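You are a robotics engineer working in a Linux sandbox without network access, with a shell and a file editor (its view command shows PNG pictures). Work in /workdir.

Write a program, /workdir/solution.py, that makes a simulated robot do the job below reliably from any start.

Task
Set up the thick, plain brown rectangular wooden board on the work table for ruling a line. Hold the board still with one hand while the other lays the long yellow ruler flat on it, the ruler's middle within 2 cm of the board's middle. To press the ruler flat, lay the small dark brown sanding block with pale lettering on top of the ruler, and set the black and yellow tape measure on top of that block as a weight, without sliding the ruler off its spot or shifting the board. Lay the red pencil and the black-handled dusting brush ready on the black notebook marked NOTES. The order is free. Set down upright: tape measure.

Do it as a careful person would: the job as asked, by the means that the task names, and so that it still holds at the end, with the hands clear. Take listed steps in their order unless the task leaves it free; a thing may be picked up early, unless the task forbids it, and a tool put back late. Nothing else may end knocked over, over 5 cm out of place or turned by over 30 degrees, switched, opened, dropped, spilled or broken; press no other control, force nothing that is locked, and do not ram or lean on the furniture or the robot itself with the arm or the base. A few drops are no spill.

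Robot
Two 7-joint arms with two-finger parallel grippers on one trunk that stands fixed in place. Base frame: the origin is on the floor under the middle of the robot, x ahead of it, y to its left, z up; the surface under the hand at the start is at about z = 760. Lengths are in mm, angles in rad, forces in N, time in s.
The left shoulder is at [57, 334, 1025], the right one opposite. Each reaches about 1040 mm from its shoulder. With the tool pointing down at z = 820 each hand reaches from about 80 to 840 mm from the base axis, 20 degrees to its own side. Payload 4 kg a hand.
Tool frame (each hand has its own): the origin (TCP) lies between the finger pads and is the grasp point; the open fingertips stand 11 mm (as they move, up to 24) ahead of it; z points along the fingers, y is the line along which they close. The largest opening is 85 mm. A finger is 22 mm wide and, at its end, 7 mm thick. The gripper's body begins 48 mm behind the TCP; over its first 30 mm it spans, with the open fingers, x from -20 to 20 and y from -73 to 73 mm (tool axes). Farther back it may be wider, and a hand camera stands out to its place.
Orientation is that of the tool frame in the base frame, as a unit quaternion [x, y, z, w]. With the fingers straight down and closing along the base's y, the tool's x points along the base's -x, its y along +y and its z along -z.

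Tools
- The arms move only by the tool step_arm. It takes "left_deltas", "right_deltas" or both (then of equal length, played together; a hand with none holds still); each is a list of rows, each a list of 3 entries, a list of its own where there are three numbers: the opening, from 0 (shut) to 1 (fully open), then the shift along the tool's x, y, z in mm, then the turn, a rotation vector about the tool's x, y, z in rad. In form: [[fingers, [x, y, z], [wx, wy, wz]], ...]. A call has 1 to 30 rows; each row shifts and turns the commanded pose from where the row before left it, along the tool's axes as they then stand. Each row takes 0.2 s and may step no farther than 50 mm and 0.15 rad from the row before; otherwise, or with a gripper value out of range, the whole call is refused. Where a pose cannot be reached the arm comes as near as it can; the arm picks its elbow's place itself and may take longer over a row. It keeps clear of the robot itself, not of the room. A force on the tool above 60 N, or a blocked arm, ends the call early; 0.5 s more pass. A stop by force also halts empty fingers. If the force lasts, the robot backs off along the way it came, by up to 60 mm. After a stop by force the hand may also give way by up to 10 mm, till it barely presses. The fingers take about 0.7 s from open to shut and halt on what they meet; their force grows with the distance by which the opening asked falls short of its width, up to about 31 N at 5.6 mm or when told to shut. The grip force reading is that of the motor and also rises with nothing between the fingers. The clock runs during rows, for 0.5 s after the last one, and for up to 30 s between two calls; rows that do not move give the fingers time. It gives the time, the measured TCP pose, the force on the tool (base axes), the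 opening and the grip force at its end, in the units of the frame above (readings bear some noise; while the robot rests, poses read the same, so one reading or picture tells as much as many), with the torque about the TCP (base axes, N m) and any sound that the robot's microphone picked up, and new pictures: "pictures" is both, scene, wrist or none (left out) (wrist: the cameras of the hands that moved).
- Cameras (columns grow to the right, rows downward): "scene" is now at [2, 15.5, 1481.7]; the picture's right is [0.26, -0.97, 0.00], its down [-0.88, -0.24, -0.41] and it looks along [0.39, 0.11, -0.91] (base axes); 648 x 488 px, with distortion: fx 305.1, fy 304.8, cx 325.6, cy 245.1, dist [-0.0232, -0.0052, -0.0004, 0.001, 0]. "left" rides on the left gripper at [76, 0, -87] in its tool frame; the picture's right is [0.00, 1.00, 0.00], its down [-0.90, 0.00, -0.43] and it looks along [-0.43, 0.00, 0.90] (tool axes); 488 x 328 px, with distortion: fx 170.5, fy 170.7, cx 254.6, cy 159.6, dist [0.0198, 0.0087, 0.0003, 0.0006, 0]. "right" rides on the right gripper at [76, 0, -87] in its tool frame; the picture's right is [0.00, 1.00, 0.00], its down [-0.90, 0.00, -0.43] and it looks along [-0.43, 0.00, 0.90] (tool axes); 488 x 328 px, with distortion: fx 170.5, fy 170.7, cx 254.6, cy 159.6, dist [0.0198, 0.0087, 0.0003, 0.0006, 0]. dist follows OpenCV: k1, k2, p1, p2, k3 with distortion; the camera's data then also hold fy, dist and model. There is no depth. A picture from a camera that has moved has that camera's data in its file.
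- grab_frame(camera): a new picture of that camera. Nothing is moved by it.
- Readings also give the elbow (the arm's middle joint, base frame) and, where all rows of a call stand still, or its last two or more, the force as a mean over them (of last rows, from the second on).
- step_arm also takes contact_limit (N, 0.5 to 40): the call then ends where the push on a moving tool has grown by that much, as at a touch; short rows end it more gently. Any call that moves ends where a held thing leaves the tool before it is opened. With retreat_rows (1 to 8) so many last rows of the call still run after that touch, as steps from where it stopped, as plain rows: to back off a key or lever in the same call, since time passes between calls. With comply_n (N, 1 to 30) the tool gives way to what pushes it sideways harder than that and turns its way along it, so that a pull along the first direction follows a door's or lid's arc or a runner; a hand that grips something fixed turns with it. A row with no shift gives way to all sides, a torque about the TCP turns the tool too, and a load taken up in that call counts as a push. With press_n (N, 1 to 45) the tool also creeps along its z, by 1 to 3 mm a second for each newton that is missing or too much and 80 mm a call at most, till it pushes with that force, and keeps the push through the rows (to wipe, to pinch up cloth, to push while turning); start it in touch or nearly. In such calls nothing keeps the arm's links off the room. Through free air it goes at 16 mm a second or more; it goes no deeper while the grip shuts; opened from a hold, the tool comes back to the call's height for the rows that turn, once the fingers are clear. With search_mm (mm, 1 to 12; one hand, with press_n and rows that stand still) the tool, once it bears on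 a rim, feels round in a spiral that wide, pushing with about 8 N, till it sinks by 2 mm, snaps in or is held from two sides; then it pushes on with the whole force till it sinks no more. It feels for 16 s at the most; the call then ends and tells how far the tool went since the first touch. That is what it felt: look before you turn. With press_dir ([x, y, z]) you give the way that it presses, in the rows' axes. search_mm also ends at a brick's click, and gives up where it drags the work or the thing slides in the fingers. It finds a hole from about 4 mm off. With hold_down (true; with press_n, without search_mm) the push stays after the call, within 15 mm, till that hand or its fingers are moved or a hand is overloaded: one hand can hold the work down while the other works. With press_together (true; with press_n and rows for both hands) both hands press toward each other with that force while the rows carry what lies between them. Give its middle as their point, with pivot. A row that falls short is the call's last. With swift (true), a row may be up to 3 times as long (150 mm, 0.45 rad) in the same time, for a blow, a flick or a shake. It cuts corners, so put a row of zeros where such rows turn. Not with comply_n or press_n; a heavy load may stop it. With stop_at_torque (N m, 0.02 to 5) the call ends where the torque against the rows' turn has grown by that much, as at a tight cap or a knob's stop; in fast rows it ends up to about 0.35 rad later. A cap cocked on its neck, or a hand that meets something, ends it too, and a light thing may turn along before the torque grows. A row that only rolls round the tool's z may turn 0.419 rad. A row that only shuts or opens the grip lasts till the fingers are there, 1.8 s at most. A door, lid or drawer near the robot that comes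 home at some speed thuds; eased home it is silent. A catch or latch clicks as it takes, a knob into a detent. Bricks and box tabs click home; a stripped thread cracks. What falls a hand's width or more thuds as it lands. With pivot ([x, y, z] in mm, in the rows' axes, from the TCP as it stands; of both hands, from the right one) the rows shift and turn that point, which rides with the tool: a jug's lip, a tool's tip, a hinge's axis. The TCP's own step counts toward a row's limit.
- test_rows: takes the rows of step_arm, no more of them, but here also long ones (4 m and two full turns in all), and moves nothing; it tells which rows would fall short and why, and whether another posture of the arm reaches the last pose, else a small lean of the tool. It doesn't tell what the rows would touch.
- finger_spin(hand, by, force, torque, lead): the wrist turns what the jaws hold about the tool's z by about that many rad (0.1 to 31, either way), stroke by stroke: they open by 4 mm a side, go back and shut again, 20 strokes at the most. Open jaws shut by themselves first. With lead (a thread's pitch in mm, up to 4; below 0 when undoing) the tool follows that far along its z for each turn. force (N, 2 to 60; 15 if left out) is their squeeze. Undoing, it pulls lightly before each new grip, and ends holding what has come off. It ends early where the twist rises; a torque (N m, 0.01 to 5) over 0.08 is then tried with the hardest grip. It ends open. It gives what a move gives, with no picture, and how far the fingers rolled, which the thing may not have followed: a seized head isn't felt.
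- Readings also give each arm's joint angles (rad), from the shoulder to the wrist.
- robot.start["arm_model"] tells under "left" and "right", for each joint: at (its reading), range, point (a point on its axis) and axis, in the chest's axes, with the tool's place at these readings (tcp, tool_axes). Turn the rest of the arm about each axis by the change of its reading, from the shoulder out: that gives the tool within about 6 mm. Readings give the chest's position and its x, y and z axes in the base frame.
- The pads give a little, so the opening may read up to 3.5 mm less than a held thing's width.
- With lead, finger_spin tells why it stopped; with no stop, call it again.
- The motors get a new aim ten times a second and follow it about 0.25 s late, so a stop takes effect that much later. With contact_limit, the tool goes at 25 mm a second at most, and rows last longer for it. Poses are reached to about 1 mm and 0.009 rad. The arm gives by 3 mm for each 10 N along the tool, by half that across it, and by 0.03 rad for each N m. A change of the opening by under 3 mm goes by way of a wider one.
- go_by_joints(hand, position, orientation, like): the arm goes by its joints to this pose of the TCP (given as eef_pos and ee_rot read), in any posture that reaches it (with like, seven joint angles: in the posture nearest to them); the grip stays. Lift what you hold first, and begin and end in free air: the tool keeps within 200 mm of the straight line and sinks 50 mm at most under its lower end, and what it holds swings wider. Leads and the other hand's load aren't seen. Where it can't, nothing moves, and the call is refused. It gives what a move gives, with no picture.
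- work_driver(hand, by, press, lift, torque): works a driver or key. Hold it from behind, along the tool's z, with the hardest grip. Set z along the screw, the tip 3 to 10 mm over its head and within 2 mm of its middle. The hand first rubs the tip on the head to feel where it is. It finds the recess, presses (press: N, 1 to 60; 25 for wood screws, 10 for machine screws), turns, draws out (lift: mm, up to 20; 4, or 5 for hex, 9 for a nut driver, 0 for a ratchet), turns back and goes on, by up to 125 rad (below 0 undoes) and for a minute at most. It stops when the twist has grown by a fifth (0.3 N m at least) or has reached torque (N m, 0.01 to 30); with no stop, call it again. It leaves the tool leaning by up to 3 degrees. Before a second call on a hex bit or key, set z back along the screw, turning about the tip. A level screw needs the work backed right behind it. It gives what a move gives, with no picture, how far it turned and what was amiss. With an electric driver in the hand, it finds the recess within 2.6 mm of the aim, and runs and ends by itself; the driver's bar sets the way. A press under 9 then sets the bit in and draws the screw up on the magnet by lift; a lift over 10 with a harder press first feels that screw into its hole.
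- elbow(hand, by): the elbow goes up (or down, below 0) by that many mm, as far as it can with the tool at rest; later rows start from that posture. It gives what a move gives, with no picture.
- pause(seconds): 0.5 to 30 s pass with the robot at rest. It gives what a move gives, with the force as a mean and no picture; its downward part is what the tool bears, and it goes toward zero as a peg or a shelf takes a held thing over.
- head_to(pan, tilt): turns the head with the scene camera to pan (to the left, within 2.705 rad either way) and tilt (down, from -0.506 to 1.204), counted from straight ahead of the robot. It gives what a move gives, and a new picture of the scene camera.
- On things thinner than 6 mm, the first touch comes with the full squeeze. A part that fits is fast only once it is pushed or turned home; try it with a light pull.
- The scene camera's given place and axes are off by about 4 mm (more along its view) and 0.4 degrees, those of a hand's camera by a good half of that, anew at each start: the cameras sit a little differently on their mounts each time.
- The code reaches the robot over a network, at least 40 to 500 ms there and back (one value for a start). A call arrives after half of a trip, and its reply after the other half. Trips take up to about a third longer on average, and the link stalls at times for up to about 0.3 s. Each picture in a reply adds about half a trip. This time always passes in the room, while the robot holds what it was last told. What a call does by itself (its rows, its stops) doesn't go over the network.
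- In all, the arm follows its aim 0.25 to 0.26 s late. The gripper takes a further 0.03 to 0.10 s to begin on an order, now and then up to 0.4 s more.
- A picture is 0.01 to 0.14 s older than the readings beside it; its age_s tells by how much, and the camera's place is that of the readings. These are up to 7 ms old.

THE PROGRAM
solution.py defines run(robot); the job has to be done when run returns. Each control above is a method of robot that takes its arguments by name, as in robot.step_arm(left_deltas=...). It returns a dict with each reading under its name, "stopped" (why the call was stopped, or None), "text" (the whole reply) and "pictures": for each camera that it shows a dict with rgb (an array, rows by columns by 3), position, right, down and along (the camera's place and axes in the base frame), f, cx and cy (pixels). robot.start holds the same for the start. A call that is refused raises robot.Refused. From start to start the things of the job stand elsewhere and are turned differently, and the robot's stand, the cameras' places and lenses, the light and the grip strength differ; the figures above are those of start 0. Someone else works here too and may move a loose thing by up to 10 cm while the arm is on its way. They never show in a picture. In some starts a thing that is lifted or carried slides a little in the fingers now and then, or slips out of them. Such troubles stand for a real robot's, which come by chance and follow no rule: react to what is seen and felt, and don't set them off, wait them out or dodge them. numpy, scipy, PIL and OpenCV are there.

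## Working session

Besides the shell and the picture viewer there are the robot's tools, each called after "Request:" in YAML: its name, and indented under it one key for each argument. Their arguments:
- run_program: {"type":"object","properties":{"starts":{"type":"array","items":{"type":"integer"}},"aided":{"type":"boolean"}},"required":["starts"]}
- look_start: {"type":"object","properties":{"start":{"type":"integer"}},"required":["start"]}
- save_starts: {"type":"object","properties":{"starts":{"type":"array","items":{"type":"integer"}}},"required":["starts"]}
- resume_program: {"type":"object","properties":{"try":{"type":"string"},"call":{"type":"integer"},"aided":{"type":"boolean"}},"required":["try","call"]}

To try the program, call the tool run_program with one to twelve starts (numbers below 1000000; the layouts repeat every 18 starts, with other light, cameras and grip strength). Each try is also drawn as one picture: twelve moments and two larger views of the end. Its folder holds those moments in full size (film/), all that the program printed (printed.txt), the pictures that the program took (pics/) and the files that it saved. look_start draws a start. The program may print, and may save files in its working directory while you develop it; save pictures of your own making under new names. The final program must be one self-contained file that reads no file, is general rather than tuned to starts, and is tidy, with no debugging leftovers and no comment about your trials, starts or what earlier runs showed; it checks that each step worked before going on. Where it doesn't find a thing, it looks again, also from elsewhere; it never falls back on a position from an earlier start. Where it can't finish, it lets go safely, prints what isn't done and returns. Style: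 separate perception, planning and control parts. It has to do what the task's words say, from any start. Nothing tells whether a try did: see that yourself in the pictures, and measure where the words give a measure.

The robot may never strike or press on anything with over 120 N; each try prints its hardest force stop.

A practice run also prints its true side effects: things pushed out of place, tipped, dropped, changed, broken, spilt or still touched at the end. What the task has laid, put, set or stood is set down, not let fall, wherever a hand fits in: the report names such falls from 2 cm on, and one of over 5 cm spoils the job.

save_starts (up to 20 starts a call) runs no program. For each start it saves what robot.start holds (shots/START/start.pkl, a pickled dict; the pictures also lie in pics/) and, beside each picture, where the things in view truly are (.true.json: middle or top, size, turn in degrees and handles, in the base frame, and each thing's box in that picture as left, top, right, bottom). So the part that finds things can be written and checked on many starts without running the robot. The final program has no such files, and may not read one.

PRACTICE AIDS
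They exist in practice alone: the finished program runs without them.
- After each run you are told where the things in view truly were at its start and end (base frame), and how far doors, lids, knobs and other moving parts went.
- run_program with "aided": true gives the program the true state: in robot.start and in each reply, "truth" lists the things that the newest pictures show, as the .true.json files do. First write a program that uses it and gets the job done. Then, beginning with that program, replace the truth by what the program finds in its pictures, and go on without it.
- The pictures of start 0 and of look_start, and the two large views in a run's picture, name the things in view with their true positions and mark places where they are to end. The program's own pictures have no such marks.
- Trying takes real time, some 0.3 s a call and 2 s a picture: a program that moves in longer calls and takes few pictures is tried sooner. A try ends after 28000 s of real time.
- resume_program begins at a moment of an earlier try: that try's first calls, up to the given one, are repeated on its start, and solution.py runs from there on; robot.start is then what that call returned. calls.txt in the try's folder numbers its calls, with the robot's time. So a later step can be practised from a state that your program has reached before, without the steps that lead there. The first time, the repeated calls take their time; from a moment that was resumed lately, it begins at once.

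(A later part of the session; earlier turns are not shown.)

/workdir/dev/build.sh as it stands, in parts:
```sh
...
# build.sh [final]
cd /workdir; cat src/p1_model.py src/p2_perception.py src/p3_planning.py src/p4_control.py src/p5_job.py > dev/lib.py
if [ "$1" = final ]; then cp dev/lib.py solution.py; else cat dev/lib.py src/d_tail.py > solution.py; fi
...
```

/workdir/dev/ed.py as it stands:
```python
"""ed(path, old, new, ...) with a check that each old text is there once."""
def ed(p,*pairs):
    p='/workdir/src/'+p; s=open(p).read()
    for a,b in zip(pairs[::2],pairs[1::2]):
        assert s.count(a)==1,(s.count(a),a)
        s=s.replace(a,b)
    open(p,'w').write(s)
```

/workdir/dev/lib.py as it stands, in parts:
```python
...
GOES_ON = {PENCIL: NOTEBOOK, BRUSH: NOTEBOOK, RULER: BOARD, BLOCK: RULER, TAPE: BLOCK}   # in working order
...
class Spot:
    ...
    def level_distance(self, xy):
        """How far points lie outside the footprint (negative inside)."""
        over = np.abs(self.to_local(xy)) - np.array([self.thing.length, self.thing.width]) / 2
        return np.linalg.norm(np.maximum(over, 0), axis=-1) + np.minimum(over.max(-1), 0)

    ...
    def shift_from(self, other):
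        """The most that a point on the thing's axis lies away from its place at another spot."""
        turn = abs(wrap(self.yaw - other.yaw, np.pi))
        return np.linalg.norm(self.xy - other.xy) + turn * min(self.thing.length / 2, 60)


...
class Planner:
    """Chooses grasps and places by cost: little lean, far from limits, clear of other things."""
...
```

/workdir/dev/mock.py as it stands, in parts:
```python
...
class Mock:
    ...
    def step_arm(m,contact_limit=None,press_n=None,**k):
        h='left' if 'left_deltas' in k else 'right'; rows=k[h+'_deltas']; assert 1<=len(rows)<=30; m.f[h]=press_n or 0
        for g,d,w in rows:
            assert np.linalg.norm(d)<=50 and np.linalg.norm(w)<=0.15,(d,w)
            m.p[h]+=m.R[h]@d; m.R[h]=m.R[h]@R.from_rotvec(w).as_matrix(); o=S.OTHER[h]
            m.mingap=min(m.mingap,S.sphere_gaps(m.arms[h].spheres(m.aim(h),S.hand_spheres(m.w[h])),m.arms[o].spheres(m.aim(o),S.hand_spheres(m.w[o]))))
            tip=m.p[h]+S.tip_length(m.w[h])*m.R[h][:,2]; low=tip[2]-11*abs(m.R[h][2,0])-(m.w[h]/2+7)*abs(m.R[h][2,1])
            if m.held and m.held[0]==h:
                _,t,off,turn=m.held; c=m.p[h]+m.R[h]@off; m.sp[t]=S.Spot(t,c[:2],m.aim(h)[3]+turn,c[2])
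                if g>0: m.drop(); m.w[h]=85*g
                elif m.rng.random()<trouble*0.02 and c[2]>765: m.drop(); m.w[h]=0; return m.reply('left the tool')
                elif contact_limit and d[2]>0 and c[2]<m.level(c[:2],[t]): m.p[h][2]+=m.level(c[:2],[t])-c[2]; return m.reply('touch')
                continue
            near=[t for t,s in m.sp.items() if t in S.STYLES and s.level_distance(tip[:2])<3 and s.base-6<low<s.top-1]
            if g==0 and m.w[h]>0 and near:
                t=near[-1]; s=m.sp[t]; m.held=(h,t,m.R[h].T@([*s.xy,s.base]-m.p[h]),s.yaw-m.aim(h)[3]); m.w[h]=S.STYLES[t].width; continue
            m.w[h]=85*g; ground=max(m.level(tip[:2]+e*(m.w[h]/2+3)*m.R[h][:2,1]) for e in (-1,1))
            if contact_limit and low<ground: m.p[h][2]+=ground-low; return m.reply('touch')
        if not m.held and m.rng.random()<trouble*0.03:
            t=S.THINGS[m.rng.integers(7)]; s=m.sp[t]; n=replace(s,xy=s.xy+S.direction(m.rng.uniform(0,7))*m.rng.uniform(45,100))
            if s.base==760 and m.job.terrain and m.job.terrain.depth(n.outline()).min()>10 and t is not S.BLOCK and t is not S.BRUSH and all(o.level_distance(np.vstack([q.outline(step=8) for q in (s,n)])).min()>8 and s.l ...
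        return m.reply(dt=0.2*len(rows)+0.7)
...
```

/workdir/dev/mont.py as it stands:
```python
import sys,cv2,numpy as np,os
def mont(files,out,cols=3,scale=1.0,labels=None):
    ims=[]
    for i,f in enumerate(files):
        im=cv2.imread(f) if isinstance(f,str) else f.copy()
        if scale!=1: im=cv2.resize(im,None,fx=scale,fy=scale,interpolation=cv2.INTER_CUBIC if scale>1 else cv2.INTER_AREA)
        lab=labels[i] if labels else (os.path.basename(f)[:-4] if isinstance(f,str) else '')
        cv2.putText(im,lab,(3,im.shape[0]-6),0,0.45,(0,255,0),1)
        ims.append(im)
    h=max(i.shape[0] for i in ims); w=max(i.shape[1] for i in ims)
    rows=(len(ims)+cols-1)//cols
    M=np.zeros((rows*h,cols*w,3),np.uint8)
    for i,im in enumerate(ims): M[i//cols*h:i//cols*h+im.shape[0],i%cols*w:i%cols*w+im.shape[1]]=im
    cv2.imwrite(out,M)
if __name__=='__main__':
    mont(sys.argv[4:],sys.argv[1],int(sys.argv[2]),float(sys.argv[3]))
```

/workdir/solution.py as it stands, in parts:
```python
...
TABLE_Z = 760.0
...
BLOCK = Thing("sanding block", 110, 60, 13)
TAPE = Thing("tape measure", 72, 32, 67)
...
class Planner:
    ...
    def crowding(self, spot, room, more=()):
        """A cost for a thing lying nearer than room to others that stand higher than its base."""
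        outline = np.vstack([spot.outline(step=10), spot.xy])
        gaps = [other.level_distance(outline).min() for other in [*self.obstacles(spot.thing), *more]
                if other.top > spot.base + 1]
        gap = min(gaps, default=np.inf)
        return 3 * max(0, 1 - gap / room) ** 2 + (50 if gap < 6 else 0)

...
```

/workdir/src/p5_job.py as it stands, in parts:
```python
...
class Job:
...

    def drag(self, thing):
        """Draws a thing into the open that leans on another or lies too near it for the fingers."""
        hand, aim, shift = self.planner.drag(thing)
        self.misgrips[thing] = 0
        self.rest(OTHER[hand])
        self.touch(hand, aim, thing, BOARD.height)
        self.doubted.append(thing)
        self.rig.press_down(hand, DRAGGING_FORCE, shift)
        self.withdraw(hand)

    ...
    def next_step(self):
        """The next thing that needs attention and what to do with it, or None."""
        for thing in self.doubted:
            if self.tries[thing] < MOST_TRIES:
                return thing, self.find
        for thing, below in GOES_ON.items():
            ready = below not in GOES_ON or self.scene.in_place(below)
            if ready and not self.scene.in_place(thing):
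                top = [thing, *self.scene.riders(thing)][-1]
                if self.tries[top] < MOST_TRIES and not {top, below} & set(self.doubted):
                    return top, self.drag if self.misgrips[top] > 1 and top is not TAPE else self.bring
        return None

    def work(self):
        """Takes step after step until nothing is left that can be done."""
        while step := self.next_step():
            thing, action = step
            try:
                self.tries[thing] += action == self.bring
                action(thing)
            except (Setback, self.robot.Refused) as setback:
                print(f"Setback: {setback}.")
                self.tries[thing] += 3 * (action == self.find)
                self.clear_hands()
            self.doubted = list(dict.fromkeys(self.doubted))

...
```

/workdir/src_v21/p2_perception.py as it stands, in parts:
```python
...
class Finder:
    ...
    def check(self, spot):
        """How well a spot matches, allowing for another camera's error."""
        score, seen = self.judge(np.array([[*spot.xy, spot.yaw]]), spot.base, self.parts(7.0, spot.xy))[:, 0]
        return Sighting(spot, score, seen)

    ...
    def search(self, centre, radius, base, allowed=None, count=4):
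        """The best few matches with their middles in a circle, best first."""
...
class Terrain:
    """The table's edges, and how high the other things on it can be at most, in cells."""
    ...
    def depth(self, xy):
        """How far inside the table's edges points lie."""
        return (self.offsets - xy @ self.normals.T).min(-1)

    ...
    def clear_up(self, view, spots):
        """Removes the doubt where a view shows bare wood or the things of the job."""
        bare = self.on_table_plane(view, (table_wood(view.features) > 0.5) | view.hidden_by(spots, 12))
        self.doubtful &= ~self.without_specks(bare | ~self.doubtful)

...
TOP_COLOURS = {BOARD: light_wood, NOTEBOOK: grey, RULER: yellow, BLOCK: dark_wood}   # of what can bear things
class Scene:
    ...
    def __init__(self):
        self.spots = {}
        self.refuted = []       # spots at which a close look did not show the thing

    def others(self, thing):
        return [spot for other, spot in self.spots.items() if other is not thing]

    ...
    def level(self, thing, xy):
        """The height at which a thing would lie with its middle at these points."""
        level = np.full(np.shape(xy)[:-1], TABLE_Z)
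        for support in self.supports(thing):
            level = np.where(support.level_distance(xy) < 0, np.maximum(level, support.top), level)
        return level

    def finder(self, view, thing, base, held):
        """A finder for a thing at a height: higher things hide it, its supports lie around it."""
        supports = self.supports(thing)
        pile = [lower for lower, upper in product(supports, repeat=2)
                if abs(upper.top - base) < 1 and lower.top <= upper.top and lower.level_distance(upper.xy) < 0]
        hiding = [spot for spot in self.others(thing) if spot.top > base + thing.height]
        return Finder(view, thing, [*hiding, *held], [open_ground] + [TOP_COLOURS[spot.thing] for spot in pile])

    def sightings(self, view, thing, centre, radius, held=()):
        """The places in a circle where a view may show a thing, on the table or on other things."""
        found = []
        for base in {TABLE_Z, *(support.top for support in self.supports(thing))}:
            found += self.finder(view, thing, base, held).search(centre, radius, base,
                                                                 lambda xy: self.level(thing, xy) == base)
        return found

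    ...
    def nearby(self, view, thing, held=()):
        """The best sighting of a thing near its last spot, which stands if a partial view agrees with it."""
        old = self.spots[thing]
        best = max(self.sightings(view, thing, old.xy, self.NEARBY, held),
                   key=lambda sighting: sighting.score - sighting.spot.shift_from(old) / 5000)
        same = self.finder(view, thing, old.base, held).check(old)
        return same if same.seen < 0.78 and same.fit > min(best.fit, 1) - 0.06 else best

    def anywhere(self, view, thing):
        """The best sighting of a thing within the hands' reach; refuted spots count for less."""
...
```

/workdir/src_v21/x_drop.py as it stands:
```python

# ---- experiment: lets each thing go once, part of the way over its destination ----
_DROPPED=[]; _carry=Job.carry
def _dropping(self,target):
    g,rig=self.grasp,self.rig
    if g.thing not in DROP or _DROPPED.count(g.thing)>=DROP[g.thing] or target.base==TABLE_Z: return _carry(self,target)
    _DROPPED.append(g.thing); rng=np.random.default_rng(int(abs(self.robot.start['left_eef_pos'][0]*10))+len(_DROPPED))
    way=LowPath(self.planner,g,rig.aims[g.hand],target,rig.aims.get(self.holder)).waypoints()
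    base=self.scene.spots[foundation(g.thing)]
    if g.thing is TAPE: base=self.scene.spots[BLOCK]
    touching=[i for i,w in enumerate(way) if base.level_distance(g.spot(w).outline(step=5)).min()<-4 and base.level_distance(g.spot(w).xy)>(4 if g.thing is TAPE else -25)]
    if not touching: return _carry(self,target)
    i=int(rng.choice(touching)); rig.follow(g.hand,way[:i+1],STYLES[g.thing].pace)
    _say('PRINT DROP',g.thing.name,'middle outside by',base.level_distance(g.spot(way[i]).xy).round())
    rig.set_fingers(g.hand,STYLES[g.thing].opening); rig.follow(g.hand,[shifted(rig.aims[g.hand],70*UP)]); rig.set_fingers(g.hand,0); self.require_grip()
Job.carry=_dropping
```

```bash
cd /workdir && sed -n '/DROP sand/,+95p' runs/022_start12/log.txt | grep -v "pic \|ODD" | cut -c1-150; cat dev/show.py | head -30
```

```text
[ 219.2 #94] PRINT DROP sanding block middle outside by 3.0
[ 220.5 #95] fingers right 79 -> 79.1 0.0
[ 223.7 #97] fingers right 0 -> 0.0 20.8
[ 225.2 #98] fingers right 79 -> 79.5 0.1
[ 225.2 #98] PRINT Setback: the sanding block slipped out of the fingers.
[ 226.9 #99] FIND sanding block
[ 228.7 #101]   near sandin [483.  32.] 79 z760 sc 0.74 seen 0.74 fit 0.88 ERR [-4.6  0.5] 4 dz 0 tilt 31
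[ 228.7 #101]   near ruler [418. 140.] 79 z790 sc 0.90 seen 0.84 fit 1.02 ERR [-2.7  0.7] -0 dz 0 tilt 0
[ 228.7 #101] PLAN sanding block 1.2 right [  3.14   0.     0.   -30.  ] to [418. 140.] 79 793.0 hold None
[ 232.1 #103]   near sandin [483.  32.] -281 z760 sc 0.81 seen 0.77 fit 0.97 ERR [-4.6  0.5] 4 dz 0 tilt 31
[ 234.4 #105]   near sandin [483.  32.] -281 z760 sc 0.80 seen 0.73 fit 0.99 ERR [-4.6  0.5] 4 dz 0 tilt 31
[ 240.6 #107] touch right 0.3 [-0.15  0.11  0.    0.    0.  ]
[ 243.6 #109] fingers right 0 -> 43.1 20.1
[ 245.7 #110] fingers right 79 -> 79.3 0.0
[ 245.7 #110] PRINT Setback: the fingers did not close on the sanding block.
[ 247.3 #111] FIND sanding block
[ 249.2 #113]   near sandin [485.  18.] 111 z760 sc 0.52 seen 0.74 fit 0.55 ERR [-18.4   2.6] 35 dz 0 tilt 90
[ 255.5 #116]   any  sandin [ 906. -450.] 175 z760 sc 0.62 seen 1.00 fit 0.62 ERR [-370.5 -518.9] -81 dz 0 tilt 90
[ 260.9 #118]   near sandin [ 991. -484.] 72 z760 sc 0.60 seen 1.00 fit 0.60 ERR [-382.5 -609.3] -4 dz 0 tilt 90
[ 266.6 #121]   any  sandin [ 577. -154.] 103 z773 sc 0.63 seen 1.00 fit 0.63 ERR [-162.5 -128.4] 27 dz 13 tilt 90
[ 272.6 #123]   near sandin [ 507. -256.] 160 z773 sc 0.59 seen 0.62 fit 0.69 ERR [-278.9  -84.9] 84 dz 13 tilt 90
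[ 272.6 #123] PLAN sanding block 0.9 right [0. 0. 0. 0.] to [418. 140.] 259 793.0 hold None
[ 276.1 #125]   near sandin [ 507. -256.] 160 z773 sc 0.56 seen 0.64 fit 0.64 ERR [-278.9  -84.9] 84 dz 13 tilt 90
[ 276.1 #125] PRINT Setback: the sanding block is not where it was.
[ 276.1 #125] FIND sanding block
[ 278.7 #127]   near sandin [ 506. -260.] 160 z773 sc 0.58 seen 0.70 fit 0.65 ERR [-282.5  -85.2] 84 dz 13 tilt 90
[ 284.8 #130]   any  sandin [503.  34.] 46 z760 sc 0.60 seen 0.88 fit 0.63 ERR [  1.6 -11.4] -30 dz 0 tilt 90
[ 290.4 #132]   near sandin [474.  39.] 76 z760 sc 0.69 seen 0.70 fit 0.83 ERR [-0.9 18.8] 0 dz 0 tilt 90
[ 290.4 #132] PLAN sanding block 2.6 left [  0.     0.08   0.   -30.  ] to [418. 140.] 79 793.0 hold None
[ 296.3 #134]   near sandin [474.  39.] 76 z760 sc 0.55 seen 0.70 fit 0.61 ERR [-0.9 18.8] 0 dz 0 tilt 90
[ 296.3 #134] PRINT Setback: the sanding block is not where it was.
[ 296.3 #134] FIND sanding block
[ 298.7 #136]   near sandin [489.  40.] 110 z760 sc 0.56 seen 0.73 fit 0.60 ERR [3.8 4.2] 34 dz 0 tilt 90
[ 306.0 #139]   any  sandin [ 578. -161.] 100 z773 sc 0.58 seen 1.00 fit 0.58 ERR [-169.  -131.1] 24 dz 13 tilt 90
[ 312.2 #141]   near sandin [ 507. -256.] 160 z773 sc 0.58 seen 0.62 fit 0.68 ERR [-279.1  -84.6] 84 dz 13 tilt 90
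[ 312.2 #141] PLAN sanding block 0.9 right [0. 0. 0. 0.] to [418. 140.] 259 793.0 hold None
[ 316.4 #143]   near sandin [ 506. -260.] 160 z773 sc 0.58 seen 0.65 fit 0.68 ERR [-282.5  -85.1] 84 dz 13 tilt 90
[ 318.6 #145]   near sandin [ 508. -259.] 160 z773 sc 0.59 seen 0.70 fit 0.66 ERR [-281.6  -87.1] 84 dz 13 tilt 90
[ 324.8 #147] touch right 0.2 [ 0.51 -0.66  0.01  0.   -0.  ]
[ 327.5 #149] fingers right 0 -> 23.7 28.5
[ 329.4 #150] fingers right 79 -> 79.0 0.2
[ 329.4 #150] PRINT Setback: the fingers did not close on the sanding block.
[ 331.0 #151] FIND sanding block
[ 332.6 #153]   near sandin [ 506. -260.] 160 z773 sc 0.62 seen 0.70 fit 0.71 ERR [-283.1  -85.2] 84 dz 13 tilt 90
[ 335.6 #155]   near sandin [ 472. -244.] 159 z773 sc 0.60 seen 0.50 fit 0.81 ERR [-275.7  -48.6] 83 dz 13 tilt 90
[ 335.6 #155] PRINT Setback: the sanding block has moved.
[ 339.4 #156] PLAN sanding block 1.0 left [ 0.   -0.08  0.    0.  ] to [418. 140.] 79 793.0 hold None
[ 345.1 #158]   near sandin [ 407. -223.] 157 z773 sc 0.58 seen 0.74 fit 0.64 ERR [-270.7   19.9] 81 dz 13 tilt 90
[ 345.1 #158] PRINT Setback: the sanding block has moved.
[ 345.1 #158] PLAN sanding block 0.9 left [0. 0. 0. 0.] to [418. 140.] 79 793.0 hold None
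[ 347.4 #160]   near sandin [ 408. -224.] 158 z773 sc 0.57 seen 0.71 fit 0.62 ERR [-271.6   19.2] 82 dz 13 tilt 90
[ 349.6 #162]   near sandin [ 295. -306.] 62 z760 sc 0.60 seen 0.32 fit 1.13 ERR [-378.7  109. ] -14 dz 0 tilt 90
[ 349.6 #162] PRINT Setback: the sanding block has moved.
[ 351.8 #163] FIND sanding block
[ 353.6 #165]   near sandin [ 407. -223.] 158 z773 sc 0.56 seen 0.74 fit 0.60 ERR [-271.1   19.8] 82 dz 13 tilt 90
[ 361.2 #168]   any  sandin [ 578. -159.] 100 z773 sc 0.59 seen 1.00 fit 0.59 ERR [-167.6 -130.6] 24 dz 13 tilt 90
[ 367.5 #170]   near sandin [ 507. -256.] 160 z773 sc 0.58 seen 0.62 fit 0.67 ERR [-279.   -84.6] 84 dz 13 tilt 90
[ 367.5 #170] PLAN sanding block 1.1 right [0.   0.24 0.   0.  ] to [418. 140.] 259 793.0 hold None
[ 372.2 #172]   near sandin [ 512. -261.] 160 z773 sc 0.61 seen 0.65 fit 0.73 ERR [-282.6  -90.6] 84 dz 13 tilt 90
[ 374.5 #174]   near sandin [ 401. -216.] 154 z773 sc 0.65 seen 0.56 fit 0.87 ERR [-265.1   27.7] 78 dz 13 tilt 90
[ 374.5 #174] PRINT Setback: the sanding block has moved.
[ 376.7 #175] FIND sanding block
[ 378.6 #177]   near sandin [ 506. -261.] 159 z773 sc 0.61 seen 0.74 fit 0.68 ERR [-283.5  -85.4] 83 dz 13 tilt 90
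[ 378.6 #177] PLAN sanding block 1.1 right [0.   0.24 0.   0.  ] to [418. 140.] 259 793.0 hold None
[ 381.0 #179]   near sandin [ 511. -262.] 160 z773 sc 0.62 seen 0.72 fit 0.70 ERR [-283.7  -90.2] 84 dz 13 tilt 90
"""show.py run pic [pic ...]: pictures of a run with believed (green) and true (red) outlines."""
import sys,pickle; sys.path[:0]=['/workdir/dev']
import lib as S, numpy as np, cv2
from mont import mont
NAMES={'mahogany blank':S.BOARD,'notebook':S.NOTEBOOK,'ruler':S.RULER,'sanding block':S.BLOCK,'tape measure':S.TAPE,'pencil':S.PENCIL,'dusting brush':S.BRUSH}
BY={t.name:t for t in S.THINGS}
def load(run):
    start,L=pickle.load(open(f'/workdir/runs/{run}/dev.pkl','rb'))
    arms={h:S.Arm(h,start) for h in S.HANDS}
    for e in L:
        e['spots']={BY[n]:S.Spot(BY[n],*v) for n,v in e['spots'].items()}
        e['true']={NAMES[t['name']]:S.Spot(NAMES[t['name']],np.array(t['centre'][:2]),np.radians(t['yaw'])+(np.pi/2 if NAMES[t['name']] in (S.BLOCK,S.NOTEBOOK) else 0),t['foot_top_z'][0]) for t in e['r'].get('truth',[]) if t['name'] in NAMES}
    return start,arms,L
def view(e,arms): return S.View(e['r']['pictures'][e['camera']],S.body_spheres(e['r'],arms))
def draw(e,arms,extra=(),K=2):
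    v=view(e,arms); im=e['r']['pictures'][e['camera']]['rgb'][...,::-1].copy()
    im[np.isnan(v.features[...,0])]//=2
    im=cv2.resize(im,None,fx=K,fy=K)
    for spots,col in ((e['spots'].values(),(0,255,0)),(e['true'].values(),(0,0,255)),(extra,(255,255,0))):
        for s in spots:
            p=np.column_stack([s.outline(step=10),np.full(len(s.outline(step=10)),s.top)])
            if ((p-v.position)@v.matrix[2]).min()>5: cv2.polylines(im,[(v.project(p)*K).round().astype(np.int32)],True,col)
    return im
if __name__=='__main__':
    start,arms,L=load(sys.argv[1]); ims=[draw(L[int(i)],arms) for i in sys.argv[2:]]
    mont(ims,'/workdir/view/a.png',min(len(ims),2),1 if len(ims)==1 else 0.7)
```

View /workdir/runs/022_start12/film.png

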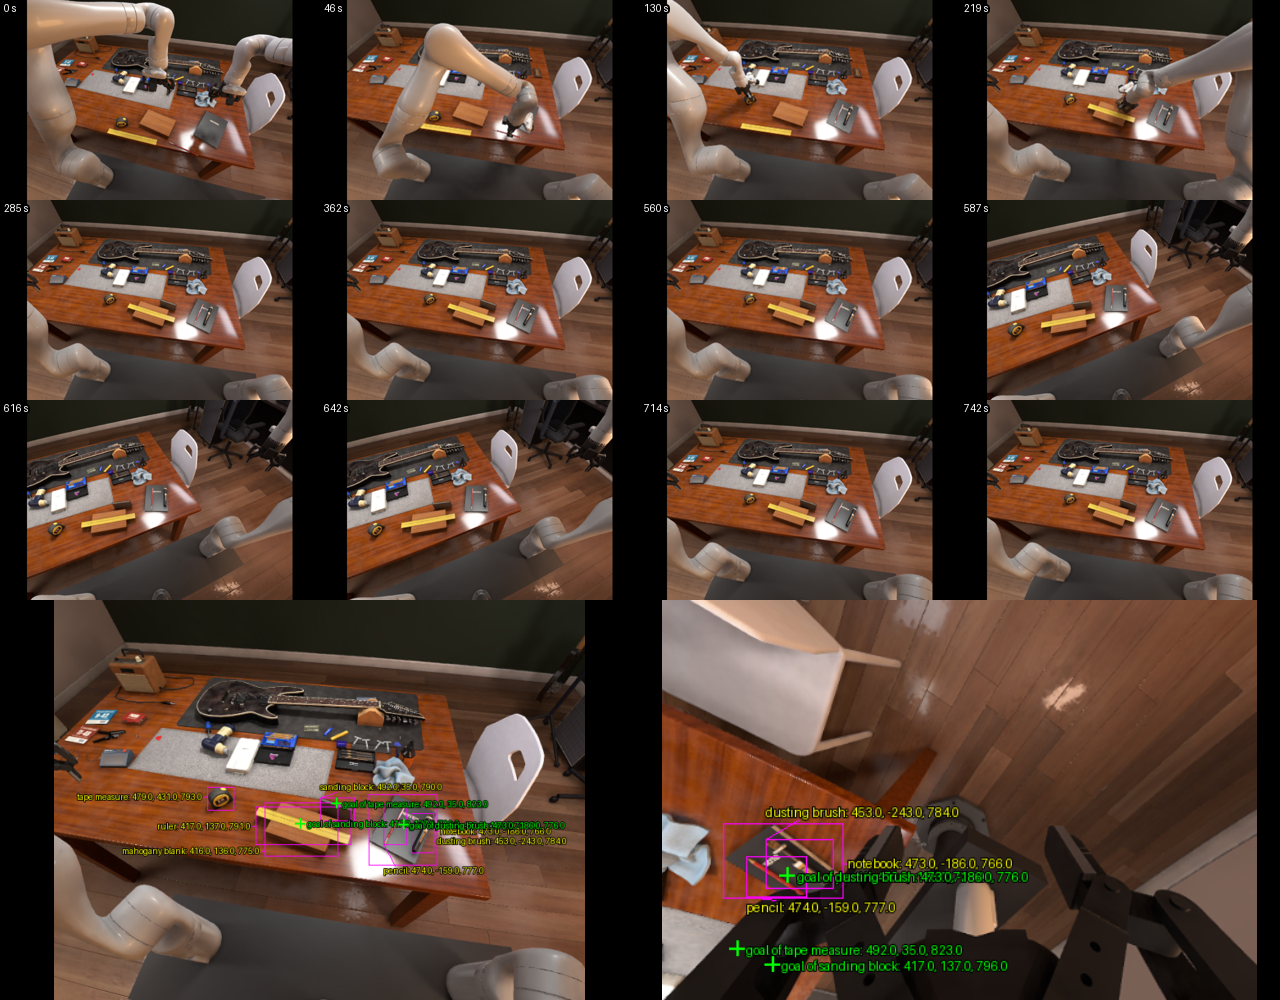

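```bash
cd /workdir && cat > /tmp/e2.py <<'EOF'
import sys; sys.path.insert(0,'/workdir/dev')
from ed import ed
ed('p5_job.py',
'''self.drag if self.misgrips[top] > 1 and top is not TAPE else self.bring''','''self.drag if self.cramped(top) else self.bring''',
'''self.tries[thing] += action == self.bring''','''self.tries[thing] += action != self.find''',
'''    def drag(self, thing):
        """Draws a thing into the open that leans on another or lies too near it for the fingers."""
''','''    def cramped(self, thing):
        """Whether a flat thing on the table may lean on another, or leaves the fingers no room."""
        spot = self.scene.spots[thing]
        too_near = thing is BLOCK and self.planner.crowding(spot, 25) > 0
        return thing is not TAPE and spot.base == TABLE_Z and (too_near or self.misgrips[thing] > 1)

    def drag(self, thing):
        """Draws a thing into the open with the closed fingertips."""
''')
EOF
python3 /tmp/e2.py && dev/build.sh && (cat src/x_drop.py; echo "DROP={BLOCK:1}; OUT=14") >> solution.py; sed -n 95,101p runs/022_start12/calls.txt | cut -c1-120
```

```text
95 202.3 s step_arm
96 202.5 s grab_frame
97 205.2 s step_arm
98 207.7 s step_arm
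99 208.6 s step_arm
100 210.5 s step_arm
101 215.0 s step_arm
```

Request:
resume_program:
  try: "022_start12"
  call: 99
  aided: true

```text
start 12: the program ran to its end; ended at 653 s after 226 calls; force stops 0; side effects: none; picture: runs/023_start12/film.png
truly, at the start (base frame, mm): ruler middle [297.0, 269.0, 761.0], turned -90.0 degrees; mahogany blank middle [416.0, 136.0, 775.0], turned 78.0 degrees; sanding block middle [885.0, -330.0, 766.0], turned -86.0 degrees; tape measure middle [361.0, 355.0, 793.0], turned -68.0 degrees; pencil middle [296.0, -44.0, 764.0], turned -102.0 degrees; notebook middle [466.0, -194.0, 766.0], turned -111.0 degrees; dusting brush middle [747.0, 107.0, 771.0], turned -15.0 degrees; microfibre cloth middle [691.0, -144.0, 778.0], its own corners [[621.0, -85.0, 793.0], [637.0, -217.0, 763.0], [779.0, -158.0, 777.0], [742.0, -93.0, 786.0]], 43% lying open; oil spray button middle [761.0, -200.0, 877.0], slid to -0.0 (shut 0.0, open 5.0); fretboard oil bottle middle [761.0, -200.0, 813.0], turned 175.0 degrees; file case lid middle [721.0, -12.0, 763.0], turned to 180.0 degrees (shut 0.0, open 180.0); parts box lid middle [810.0, -188.0, 783.0], turned -84.0 degrees; small parts box middle [810.0, -188.0, 770.0], turned -84.0 degrees; nut file middle [764.0, -17.0, 766.0], turned -89.0 degrees; file case middle [779.0, -12.0, 766.0], turned -90.0 degrees; nut file middle [779.0, -15.0, 766.0], turned -90.0 degrees
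truly, at the end (base frame, mm): ruler middle [417.0, 137.0, 791.0], turned -101.0 degrees; mahogany blank middle [416.0, 136.0, 775.0], turned 78.0 degrees; sanding block middle [497.0, 15.0, 790.0], turned 150.0 degrees; tape measure middle [479.0, 431.0, 793.0], turned -45.0 degrees; pencil middle [465.0, -168.0, 777.0], turned -21.0 degrees; notebook middle [466.0, -194.0, 766.0], turned -111.0 degrees; dusting brush middle [461.0, -225.0, 784.0], turned -21.0 degrees
truly, parts that move: oil spray button slides from 0 (shut) to 5 (open) mm: -0 at the start, -0 to -0 on the way, -0 at the end; file case lid turns from 0 (shut) to 180 (open) degrees: 180 at the start, 180 to 180 on the way, 180 at the end; sanitiser lid turns from 0 (shut) to 100 (open) degrees: -0 at the start, -0 to -0 on the way, -0 at the end; wrench case lid turns from 0 (shut) to 180 (open) degrees: 180 at the start, 180 to 180 on the way, 180 at the end; winder chuck turns from 0 (shut) to 360 (open) degrees: -0 at the start, -0 to -0 on the way, -0 at the end; winder trigger slides from 0 (shut) to 4 (open) mm: -0 at the start, -0 to -0 on the way, -0 at the end; sixth tuning peg turns from 0 (shut) to 360 (open) degrees: 0 at the start, 0 to 0 on the way, 0 at the end; fourth tuning peg turns from 0 (shut) to 360 (open) degrees: 0 at the start, 0 to 0 on the way, 0 at the end
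Setback: the sanding block slipped out of the fingers.
Setback: the sanding block is not to be found.
Setback: the sanding block has moved.
Setback: the sanding block has moved.
Setback: the sanding block has moved.
Setback: the sanding block has moved.
Setback: the sanding block has moved.
Setback: the sanding block has moved.
Setback: the fingers did not meet the sanding block.
Setback: the fingers did not meet the sanding block.
Setback: the fingers did not meet the sanding block.
Setback: the fingers did not meet the sanding block.
Setback: the fingers did not meet the sanding block.
Setback: the fingers did not meet the sanding block.
Setback: the fingers did not meet the sanding block.
Setback: the fingers did not meet the sanding block.
Setback: the fingers did not meet the sanding block.
Setback: the fingers did not meet the sanding block.
Setback: the fingers did not meet the sanding block.
Setback: the fingers did not meet the sanding block.
Setback: the fingers did not meet the sanding block.
Setback: the fingers did not meet the sanding block.
Setback: the fingers did not meet the sanding block.
Not done: the sanding block is not seen to lie on the ruler.
Not done: the tape measure is not seen to lie on the sanding block.
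```

```bash
cd /workdir && sed -n '/DROP sand/,+60p' runs/023_start12/log.txt | grep -v "pic \|ODD" | cut -c1-150; grep -n "drag\|cramped" src/p5_job.py
```

```text
[ 252.8 #13] PRINT DROP sanding block middle outside by 15.0
[ 254.1 #14] fingers right 79 -> 79.2 0.1
[ 257.2 #16] fingers right 0 -> 0.1 23.4
[ 258.9 #17] fingers right 79 -> 79.5 0.0
[ 258.9 #17] PRINT Setback: the sanding block slipped out of the fingers.
[ 261.2 #18] FIND sanding block
[ 263.1 #20]   near sandin [491.  -0.] 97 z760 sc 0.59 seen 0.88 fit 0.61 ERR [-16.4  -2.2] 37 dz 0 tilt 90
[ 269.5 #23]   any  sandin [ 907. -450.] 175 z760 sc 0.62 seen 1.00 fit 0.62 ERR [-197.9 -588.2] -65 dz 0 tilt 90
[ 275.4 #25]   near sandin [ 991. -484.] 73 z760 sc 0.59 seen 1.00 fit 0.59 ERR [-185.1 -677.3] 13 dz 0 tilt 90
[ 281.9 #28]   any  sandin [ 577. -154.] 103 z773 sc 0.64 seen 1.00 fit 0.64 ERR [-106.1 -154. ] 43 dz 13 tilt 90
[ 288.1 #30]   near sandin [ 506. -256.] 160 z773 sc 0.58 seen 0.62 fit 0.67 ERR [-230.1 -143.7] -80 dz 13 tilt 90
[ 294.6 #33]   any  sandin [661.  24.] 74 z760 sc 0.61 seen 1.00 fit 0.61 ERR [  90.2 -137.8] 14 dz 0 tilt 90
[ 300.8 #35]   near sandin [514.   0.] 58 z760 sc 0.52 seen 0.75 fit 0.55 ERR [ -4.4 -22.4] -2 dz 0 tilt 90
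[ 308.1 #38]   any  sandin [513.  11.] 70 z760 sc 0.60 seen 1.00 fit 0.60 ERR [  4.3 -16.2] 10 dz 0 tilt 90
[ 314.6 #40]   near sandin [396. 103.] 80 z793 sc 0.58 seen 1.00 fit 0.58 ERR [ 25.6 131.7] 20 dz 33 tilt 90
[ 314.6 #40] PRINT Setback: the sanding block is not to be found.
[ 314.6 #40] FIND sanding block
[ 316.6 #42]   near sandin [396. 103.] 79 z793 sc 0.59 seen 1.00 fit 0.59 ERR [ 25.6 131.7] 19 dz 33 tilt 90
[ 322.8 #45]   any  sandin [390.  -6.] 4 z793 sc 0.57 seen 1.00 fit 0.57 ERR [-71.3  82.3] -56 dz 33 tilt 90
[ 328.4 #47]   near sandin [263.  94.] 94 z760 sc 0.60 seen 0.64 fit 0.71 ERR [-48.8 242. ] 34 dz 0 tilt 90
[ 328.4 #47] PLAN sanding block 0.1 right [3.14 0.   0.   0.  ] to [414. 134.] 79 793.0 hold None
[ 333.6 #49]   near sandin [378.   1.] 103 z793 sc 0.56 seen 0.59 fit 0.65 ERR [-72.1  95.9] 43 dz 33 tilt 90
[ 333.6 #49] PRINT Setback: the sanding block has moved.
[ 333.6 #49] PLAN sanding block 0.2 right [3.14 0.   0.   0.  ] to [414. 134.] 79 793.0 hold None
[ 336.4 #51]   near sandin [514.   9.] 67 z760 sc 0.74 seen 0.94 fit 0.76 ERR [  3.1 -17.6] 7 dz 0 tilt 90
[ 336.4 #51] PRINT Setback: the sanding block has moved.
[ 336.4 #51] PLAN sanding block 0.1 right [3.14 0.   0.   0.  ] to [414. 134.] 79 793.0 hold None
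[ 339.4 #53]   near sandin [397. 101.] 78 z793 sc 0.62 seen 1.00 fit 0.62 ERR [ 24.1 129.9] 18 dz 33 tilt 90
[ 339.4 #53] PRINT Setback: the sanding block has moved.
[ 339.4 #53] PLAN sanding block 0.1 right [3.14 0.   0.   0.  ] to [414. 134.] 79 793.0 hold None
[ 342.3 #55]   near sandin [500.   6.] 85 z760 sc 0.65 seen 0.62 fit 0.83 ERR [-6.3 -7.1] 25 dz 0 tilt 90
[ 342.3 #55] PRINT Setback: the sanding block has moved.
[ 352.0 #58]   near sandin [495.  63.] 59 z760 sc 0.67 seen 0.76 fit 0.76 ERR [40.5 26.1] -1 dz 0 tilt 90
[ 352.0 #58] PRINT Setback: the sanding block has moved.
[ 354.9 #60]   near sandin [481.  22.] 60 z760 sc 0.72 seen 0.87 fit 0.77 ERR [-2.  17.8] 0 dz 0 tilt 90
[ 354.9 #60] PRINT Setback: the sanding block has moved.
[ 356.6 #62]   near sandin [480.  25.] 61 z760 sc 0.73 seen 0.82 fit 0.81 ERR [ 0.2 19.5] 1 dz 0 tilt 90
[ 370.3 #66] touch left None [ 0.09  0.36  0.   -0.   -0.  ]
[ 370.3 #66] PRINT Setback: the fingers did not meet the sanding block.
[ 371.8 #67] FIND sanding block
[ 373.4 #69]   near sandin [480.  27.] 61 z760 sc 0.73 seen 0.82 fit 0.82 ERR [ -2.  -20.9] 0 dz 0 tilt 90
307:    def cramped(self, thing):
313:    def drag(self, thing):
315:        hand, aim, shift = self.planner.drag(thing)
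359:                    return top, self.drag if self.cramped(top) else self.bring
```

```bash
cd /workdir && sed -n '1,/DROP sand/p' runs/023_start12/log.txt | grep -v "pic \|ODD" | cut -c1-150; python3 dev/show.py 023_start12 0 5
```

```text
[ 214.8 #3]   any  board [414. 133.] 79 z760 sc 0.81 seen 1.00 fit 0.81 ERR [-3.   1.3] 1 dz 0 tilt 0
[ 214.8 #3]   any  notebo [ 462. -195.] 159 z760 sc 0.92 seen 1.00 fit 0.92 ERR [-3.  -2.6] -0 dz 0 tilt 0
[ 214.8 #3]   any  ruler [414. 134.] 79 z790 sc 0.98 seen 1.00 fit 0.98 ERR [ 3.2 -2.2] -0 dz 0 tilt 0
[ 214.8 #3]   any  sandin [ 879. -330.] 2 z760 sc 1.00 seen 1.00 fit 1.00 ERR [-5.8  0.6] -2 dz 0 tilt 0
[ 214.8 #3]   any  tape m [479. 427.] 309 z760 sc 0.85 seen 1.00 fit 0.85 ERR [ 3.1 -3.1] -6 dz 0 tilt 1
[ 214.8 #3]   any  pencil [ 471. -171.] 159 z773 sc 0.91 seen 1.00 fit 0.91 ERR [ 6.6 -0.9] -0 dz 0 tilt 0
[ 214.8 #3]   any  dustin [ 458. -227.] 341 z773 sc 1.00 seen 1.00 fit 1.00 ERR [-1.9 -2.9] 2 dz 3 tilt 1
[ 214.8 #3] PLAN sanding block 0.9 right [ 3.14 -0.4   0.    0.  ] to [414. 134.] 79 793.0 hold None
[ 232.0 #5]   near sandin [ 885. -330.] 3 z760 sc 0.85 seen 1.00 fit 0.85 ERR [-0.4  0.3] -1 dz 0 tilt 0
[ 234.3 #7]   near sandin [ 885. -330.] 3 z760 sc 0.93 seen 1.00 fit 0.93 ERR [ 0.4 -0.2] -1 dz 0 tilt 0
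[ 240.3 #9] touch right 0.2 [ 0.03 -0.28  0.   -0.    0.  ]
[ 243.9 #11] fingers right 0 -> 59.8 28.8
[ 243.9 #11] path 830 top 81
[ 252.8 #13] PRINT DROP sanding block middle outside by 15.0
```

View /workdir/view/a.png

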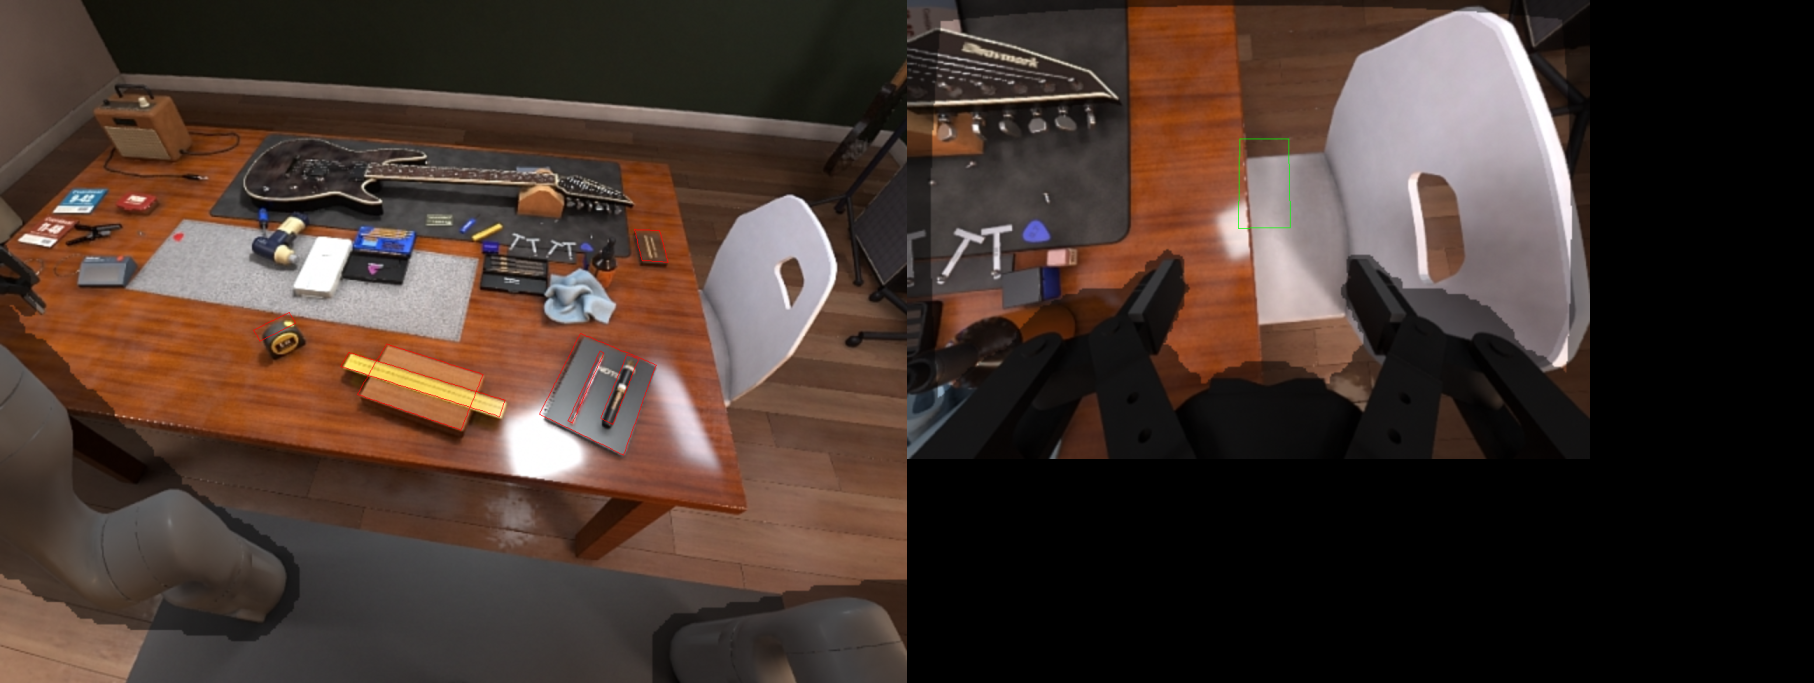

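```bash
cd /workdir && cat > /tmp/e3.py <<'EOF'
import sys; sys.path.insert(0,'/workdir/dev')
from ed import ed
ed('p2_perception.py',
'''        self.refuted = []       # spots at which a close look did not show the thing
''','''        self.refuted = []       # spots at which a close look did not show the thing
        self.terrain = None     # known after the first survey
''',
'''    def finder(self, view, thing, base, held):''',
'''    def has_room(self, thing, base, xy):
        """Whether a thing could lie at a height with its middle at these points."""
        room = self.level(thing, xy) == base
        if self.terrain:
            room &= self.terrain.depth(xy) > -15
        if thing in GOES_ON:
            for other in self.others(thing):
                if other.thing not in TOP_COLOURS and other.base == base > TABLE_Z:
                    room &= other.level_distance(xy) > thing.width / 2 - 12
        return room

    def finder(self, view, thing, base, held):''',
'''            found += self.finder(view, thing, base, held).search(centre, radius, base,
                                                                 lambda xy: self.level(thing, xy) == base)
''','''            finder = self.finder(view, thing, base, held)
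            found += finder.search(centre, radius, base, partial(self.has_room, thing, base))
''')
EOF
grep -n "self.terrain" src/p5_job.py; grep -n "step_arm\|grab" runs/022_start12/calls.txt | awk '$2>222 && $2<230' | head
```

```text
29:        self.terrain = self.planner = None
41:        self.terrain.clear_up(view, self.scene.spots.values())
73:        self.terrain = Terrain(views[0], self.scene.spots.values())
74:        self.planner = Planner(self.rig.arms, self.scene.spots, self.terrain)
105:105 223.7 s step_arm
106:106 225.2 s step_arm
107:107 226.9 s step_arm
109:109 228.7 s step_arm
110:110 228.9 s grab_frame
```

```bash
cd /workdir && cat >> /tmp/e3.py <<'EOF'
ed('p2_perception.py',
'''        best = max(self.sightings(view, thing, old.xy, self.NEARBY, held),
                   key=lambda sighting: sighting.score - sighting.spot.shift_from(old) / 5000)
        same = self.finder(view, thing, old.base, held).check(old)
''','''        same = self.finder(view, thing, old.base, held).check(old)
        best = max(self.sightings(view, thing, old.xy, self.NEARBY, held), default=same,
                   key=lambda sighting: sighting.score - sighting.spot.shift_from(old) / 5000)
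''',
'''        if thing in GOES_ON:
            for other in self.others(thing):
                if other.thing not in TOP_COLOURS and other.base == base > TABLE_Z:
                    room &= other.level_distance(xy) > thing.width / 2 - 12
''','''        for other in self.others(thing):
            if other.thing not in TOP_COLOURS and other.base == base > TABLE_Z:
                room &= other.level_distance(xy) > thing.width / 2 - 12
''')
ed('p5_job.py',
'''        self.terrain = self.planner = None
''','''        self.planner = None
''',
'''        self.terrain.clear_up(view''','''        self.scene.terrain.clear_up(view''',
'''        self.terrain = Terrain(views[0], self.scene.spots.values())
        self.planner = Planner(self.rig.arms, self.scene.spots, self.terrain)
''','''        self.scene.terrain = Terrain(views[0], self.scene.spots.values())
        self.planner = Planner(self.rig.arms, self.scene.spots, self.scene.terrain)
''')
EOF
python3 /tmp/e3.py && sed -i 's/m.job.terrain/m.job.scene.terrain/g' dev/mock.py && dev/build.sh && python3 dev/mock.py 0 12
```

```text
Done.
12 OK clock 175 cpu 9 least gap 38
```

Request:
resume_program:
  try: "022_start12"
  call: 107
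  aided: true

```text
start 12: the program ran to its end; ended at 725 s after 260 calls; force stops 0; side effects: none; picture: runs/024_start12/film.png
truly, at the start (base frame, mm): ruler middle [297.0, 269.0, 761.0], turned -90.0 degrees; mahogany blank middle [416.0, 136.0, 775.0], turned 78.0 degrees; sanding block middle [885.0, -330.0, 766.0], turned -86.0 degrees; tape measure middle [361.0, 355.0, 793.0], turned -68.0 degrees; pencil middle [296.0, -44.0, 764.0], turned -102.0 degrees; notebook middle [466.0, -194.0, 766.0], turned -111.0 degrees; dusting brush middle [747.0, 107.0, 771.0], turned -15.0 degrees; microfibre cloth middle [691.0, -144.0, 778.0], its own corners [[621.0, -85.0, 793.0], [637.0, -217.0, 763.0], [779.0, -158.0, 777.0], [742.0, -93.0, 786.0]], 43% lying open; oil spray button middle [761.0, -200.0, 877.0], slid to -0.0 (shut 0.0, open 5.0); fretboard oil bottle middle [761.0, -200.0, 813.0], turned 175.0 degrees; file case lid middle [721.0, -12.0, 763.0], turned to 180.0 degrees (shut 0.0, open 180.0); parts box lid middle [810.0, -188.0, 783.0], turned -84.0 degrees; small parts box middle [810.0, -188.0, 770.0], turned -84.0 degrees; nut file middle [764.0, -17.0, 766.0], turned -89.0 degrees; file case middle [779.0, -12.0, 766.0], turned -90.0 degrees; nut file middle [779.0, -15.0, 766.0], turned -90.0 degrees
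truly, at the end (base frame, mm): ruler middle [417.0, 137.0, 791.0], turned -101.0 degrees; mahogany blank middle [416.0, 136.0, 775.0], turned 78.0 degrees; sanding block middle [414.0, 135.0, 799.0], turned -11.0 degrees; tape measure middle [413.0, 139.0, 839.0], turned -101.0 degrees; pencil middle [465.0, -168.0, 777.0], turned -21.0 degrees; notebook middle [466.0, -194.0, 766.0], turned -111.0 degrees; dusting brush middle [461.0, -225.0, 784.0], turned -21.0 degrees
truly, parts that move: oil spray button slides from 0 (shut) to 5 (open) mm: -0 at the start, -0 to -0 on the way, -0 at the end; file case lid turns from 0 (shut) to 180 (open) degrees: 180 at the start, 180 to 180 on the way, 180 at the end; sixth tuning peg turns from 0 (shut) to 360 (open) degrees: 0 at the start, 0 to 0 on the way, 0 at the end; fifth tuning peg turns from 0 (shut) to 360 (open) degrees: 0 at the start, 0 to 0 on the way, 0 at the end; fourth tuning peg turns from 0 (shut) to 360 (open) degrees: 0 at the start, 0 to 0 on the way, 0 at the end; wrench case lid turns from 0 (shut) to 180 (open) degrees: 180 at the start, 180 to 180 on the way, 180 at the end; sanitiser lid turns from 0 (shut) to 100 (open) degrees: -0 at the start, -0 to -0 on the way, -0 at the end; winder chuck turns from 0 (shut) to 360 (open) degrees: -0 at the start, -0 to -0 on the way, -0 at the end
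Setback: the fingers met the sanding block.
Done.
```

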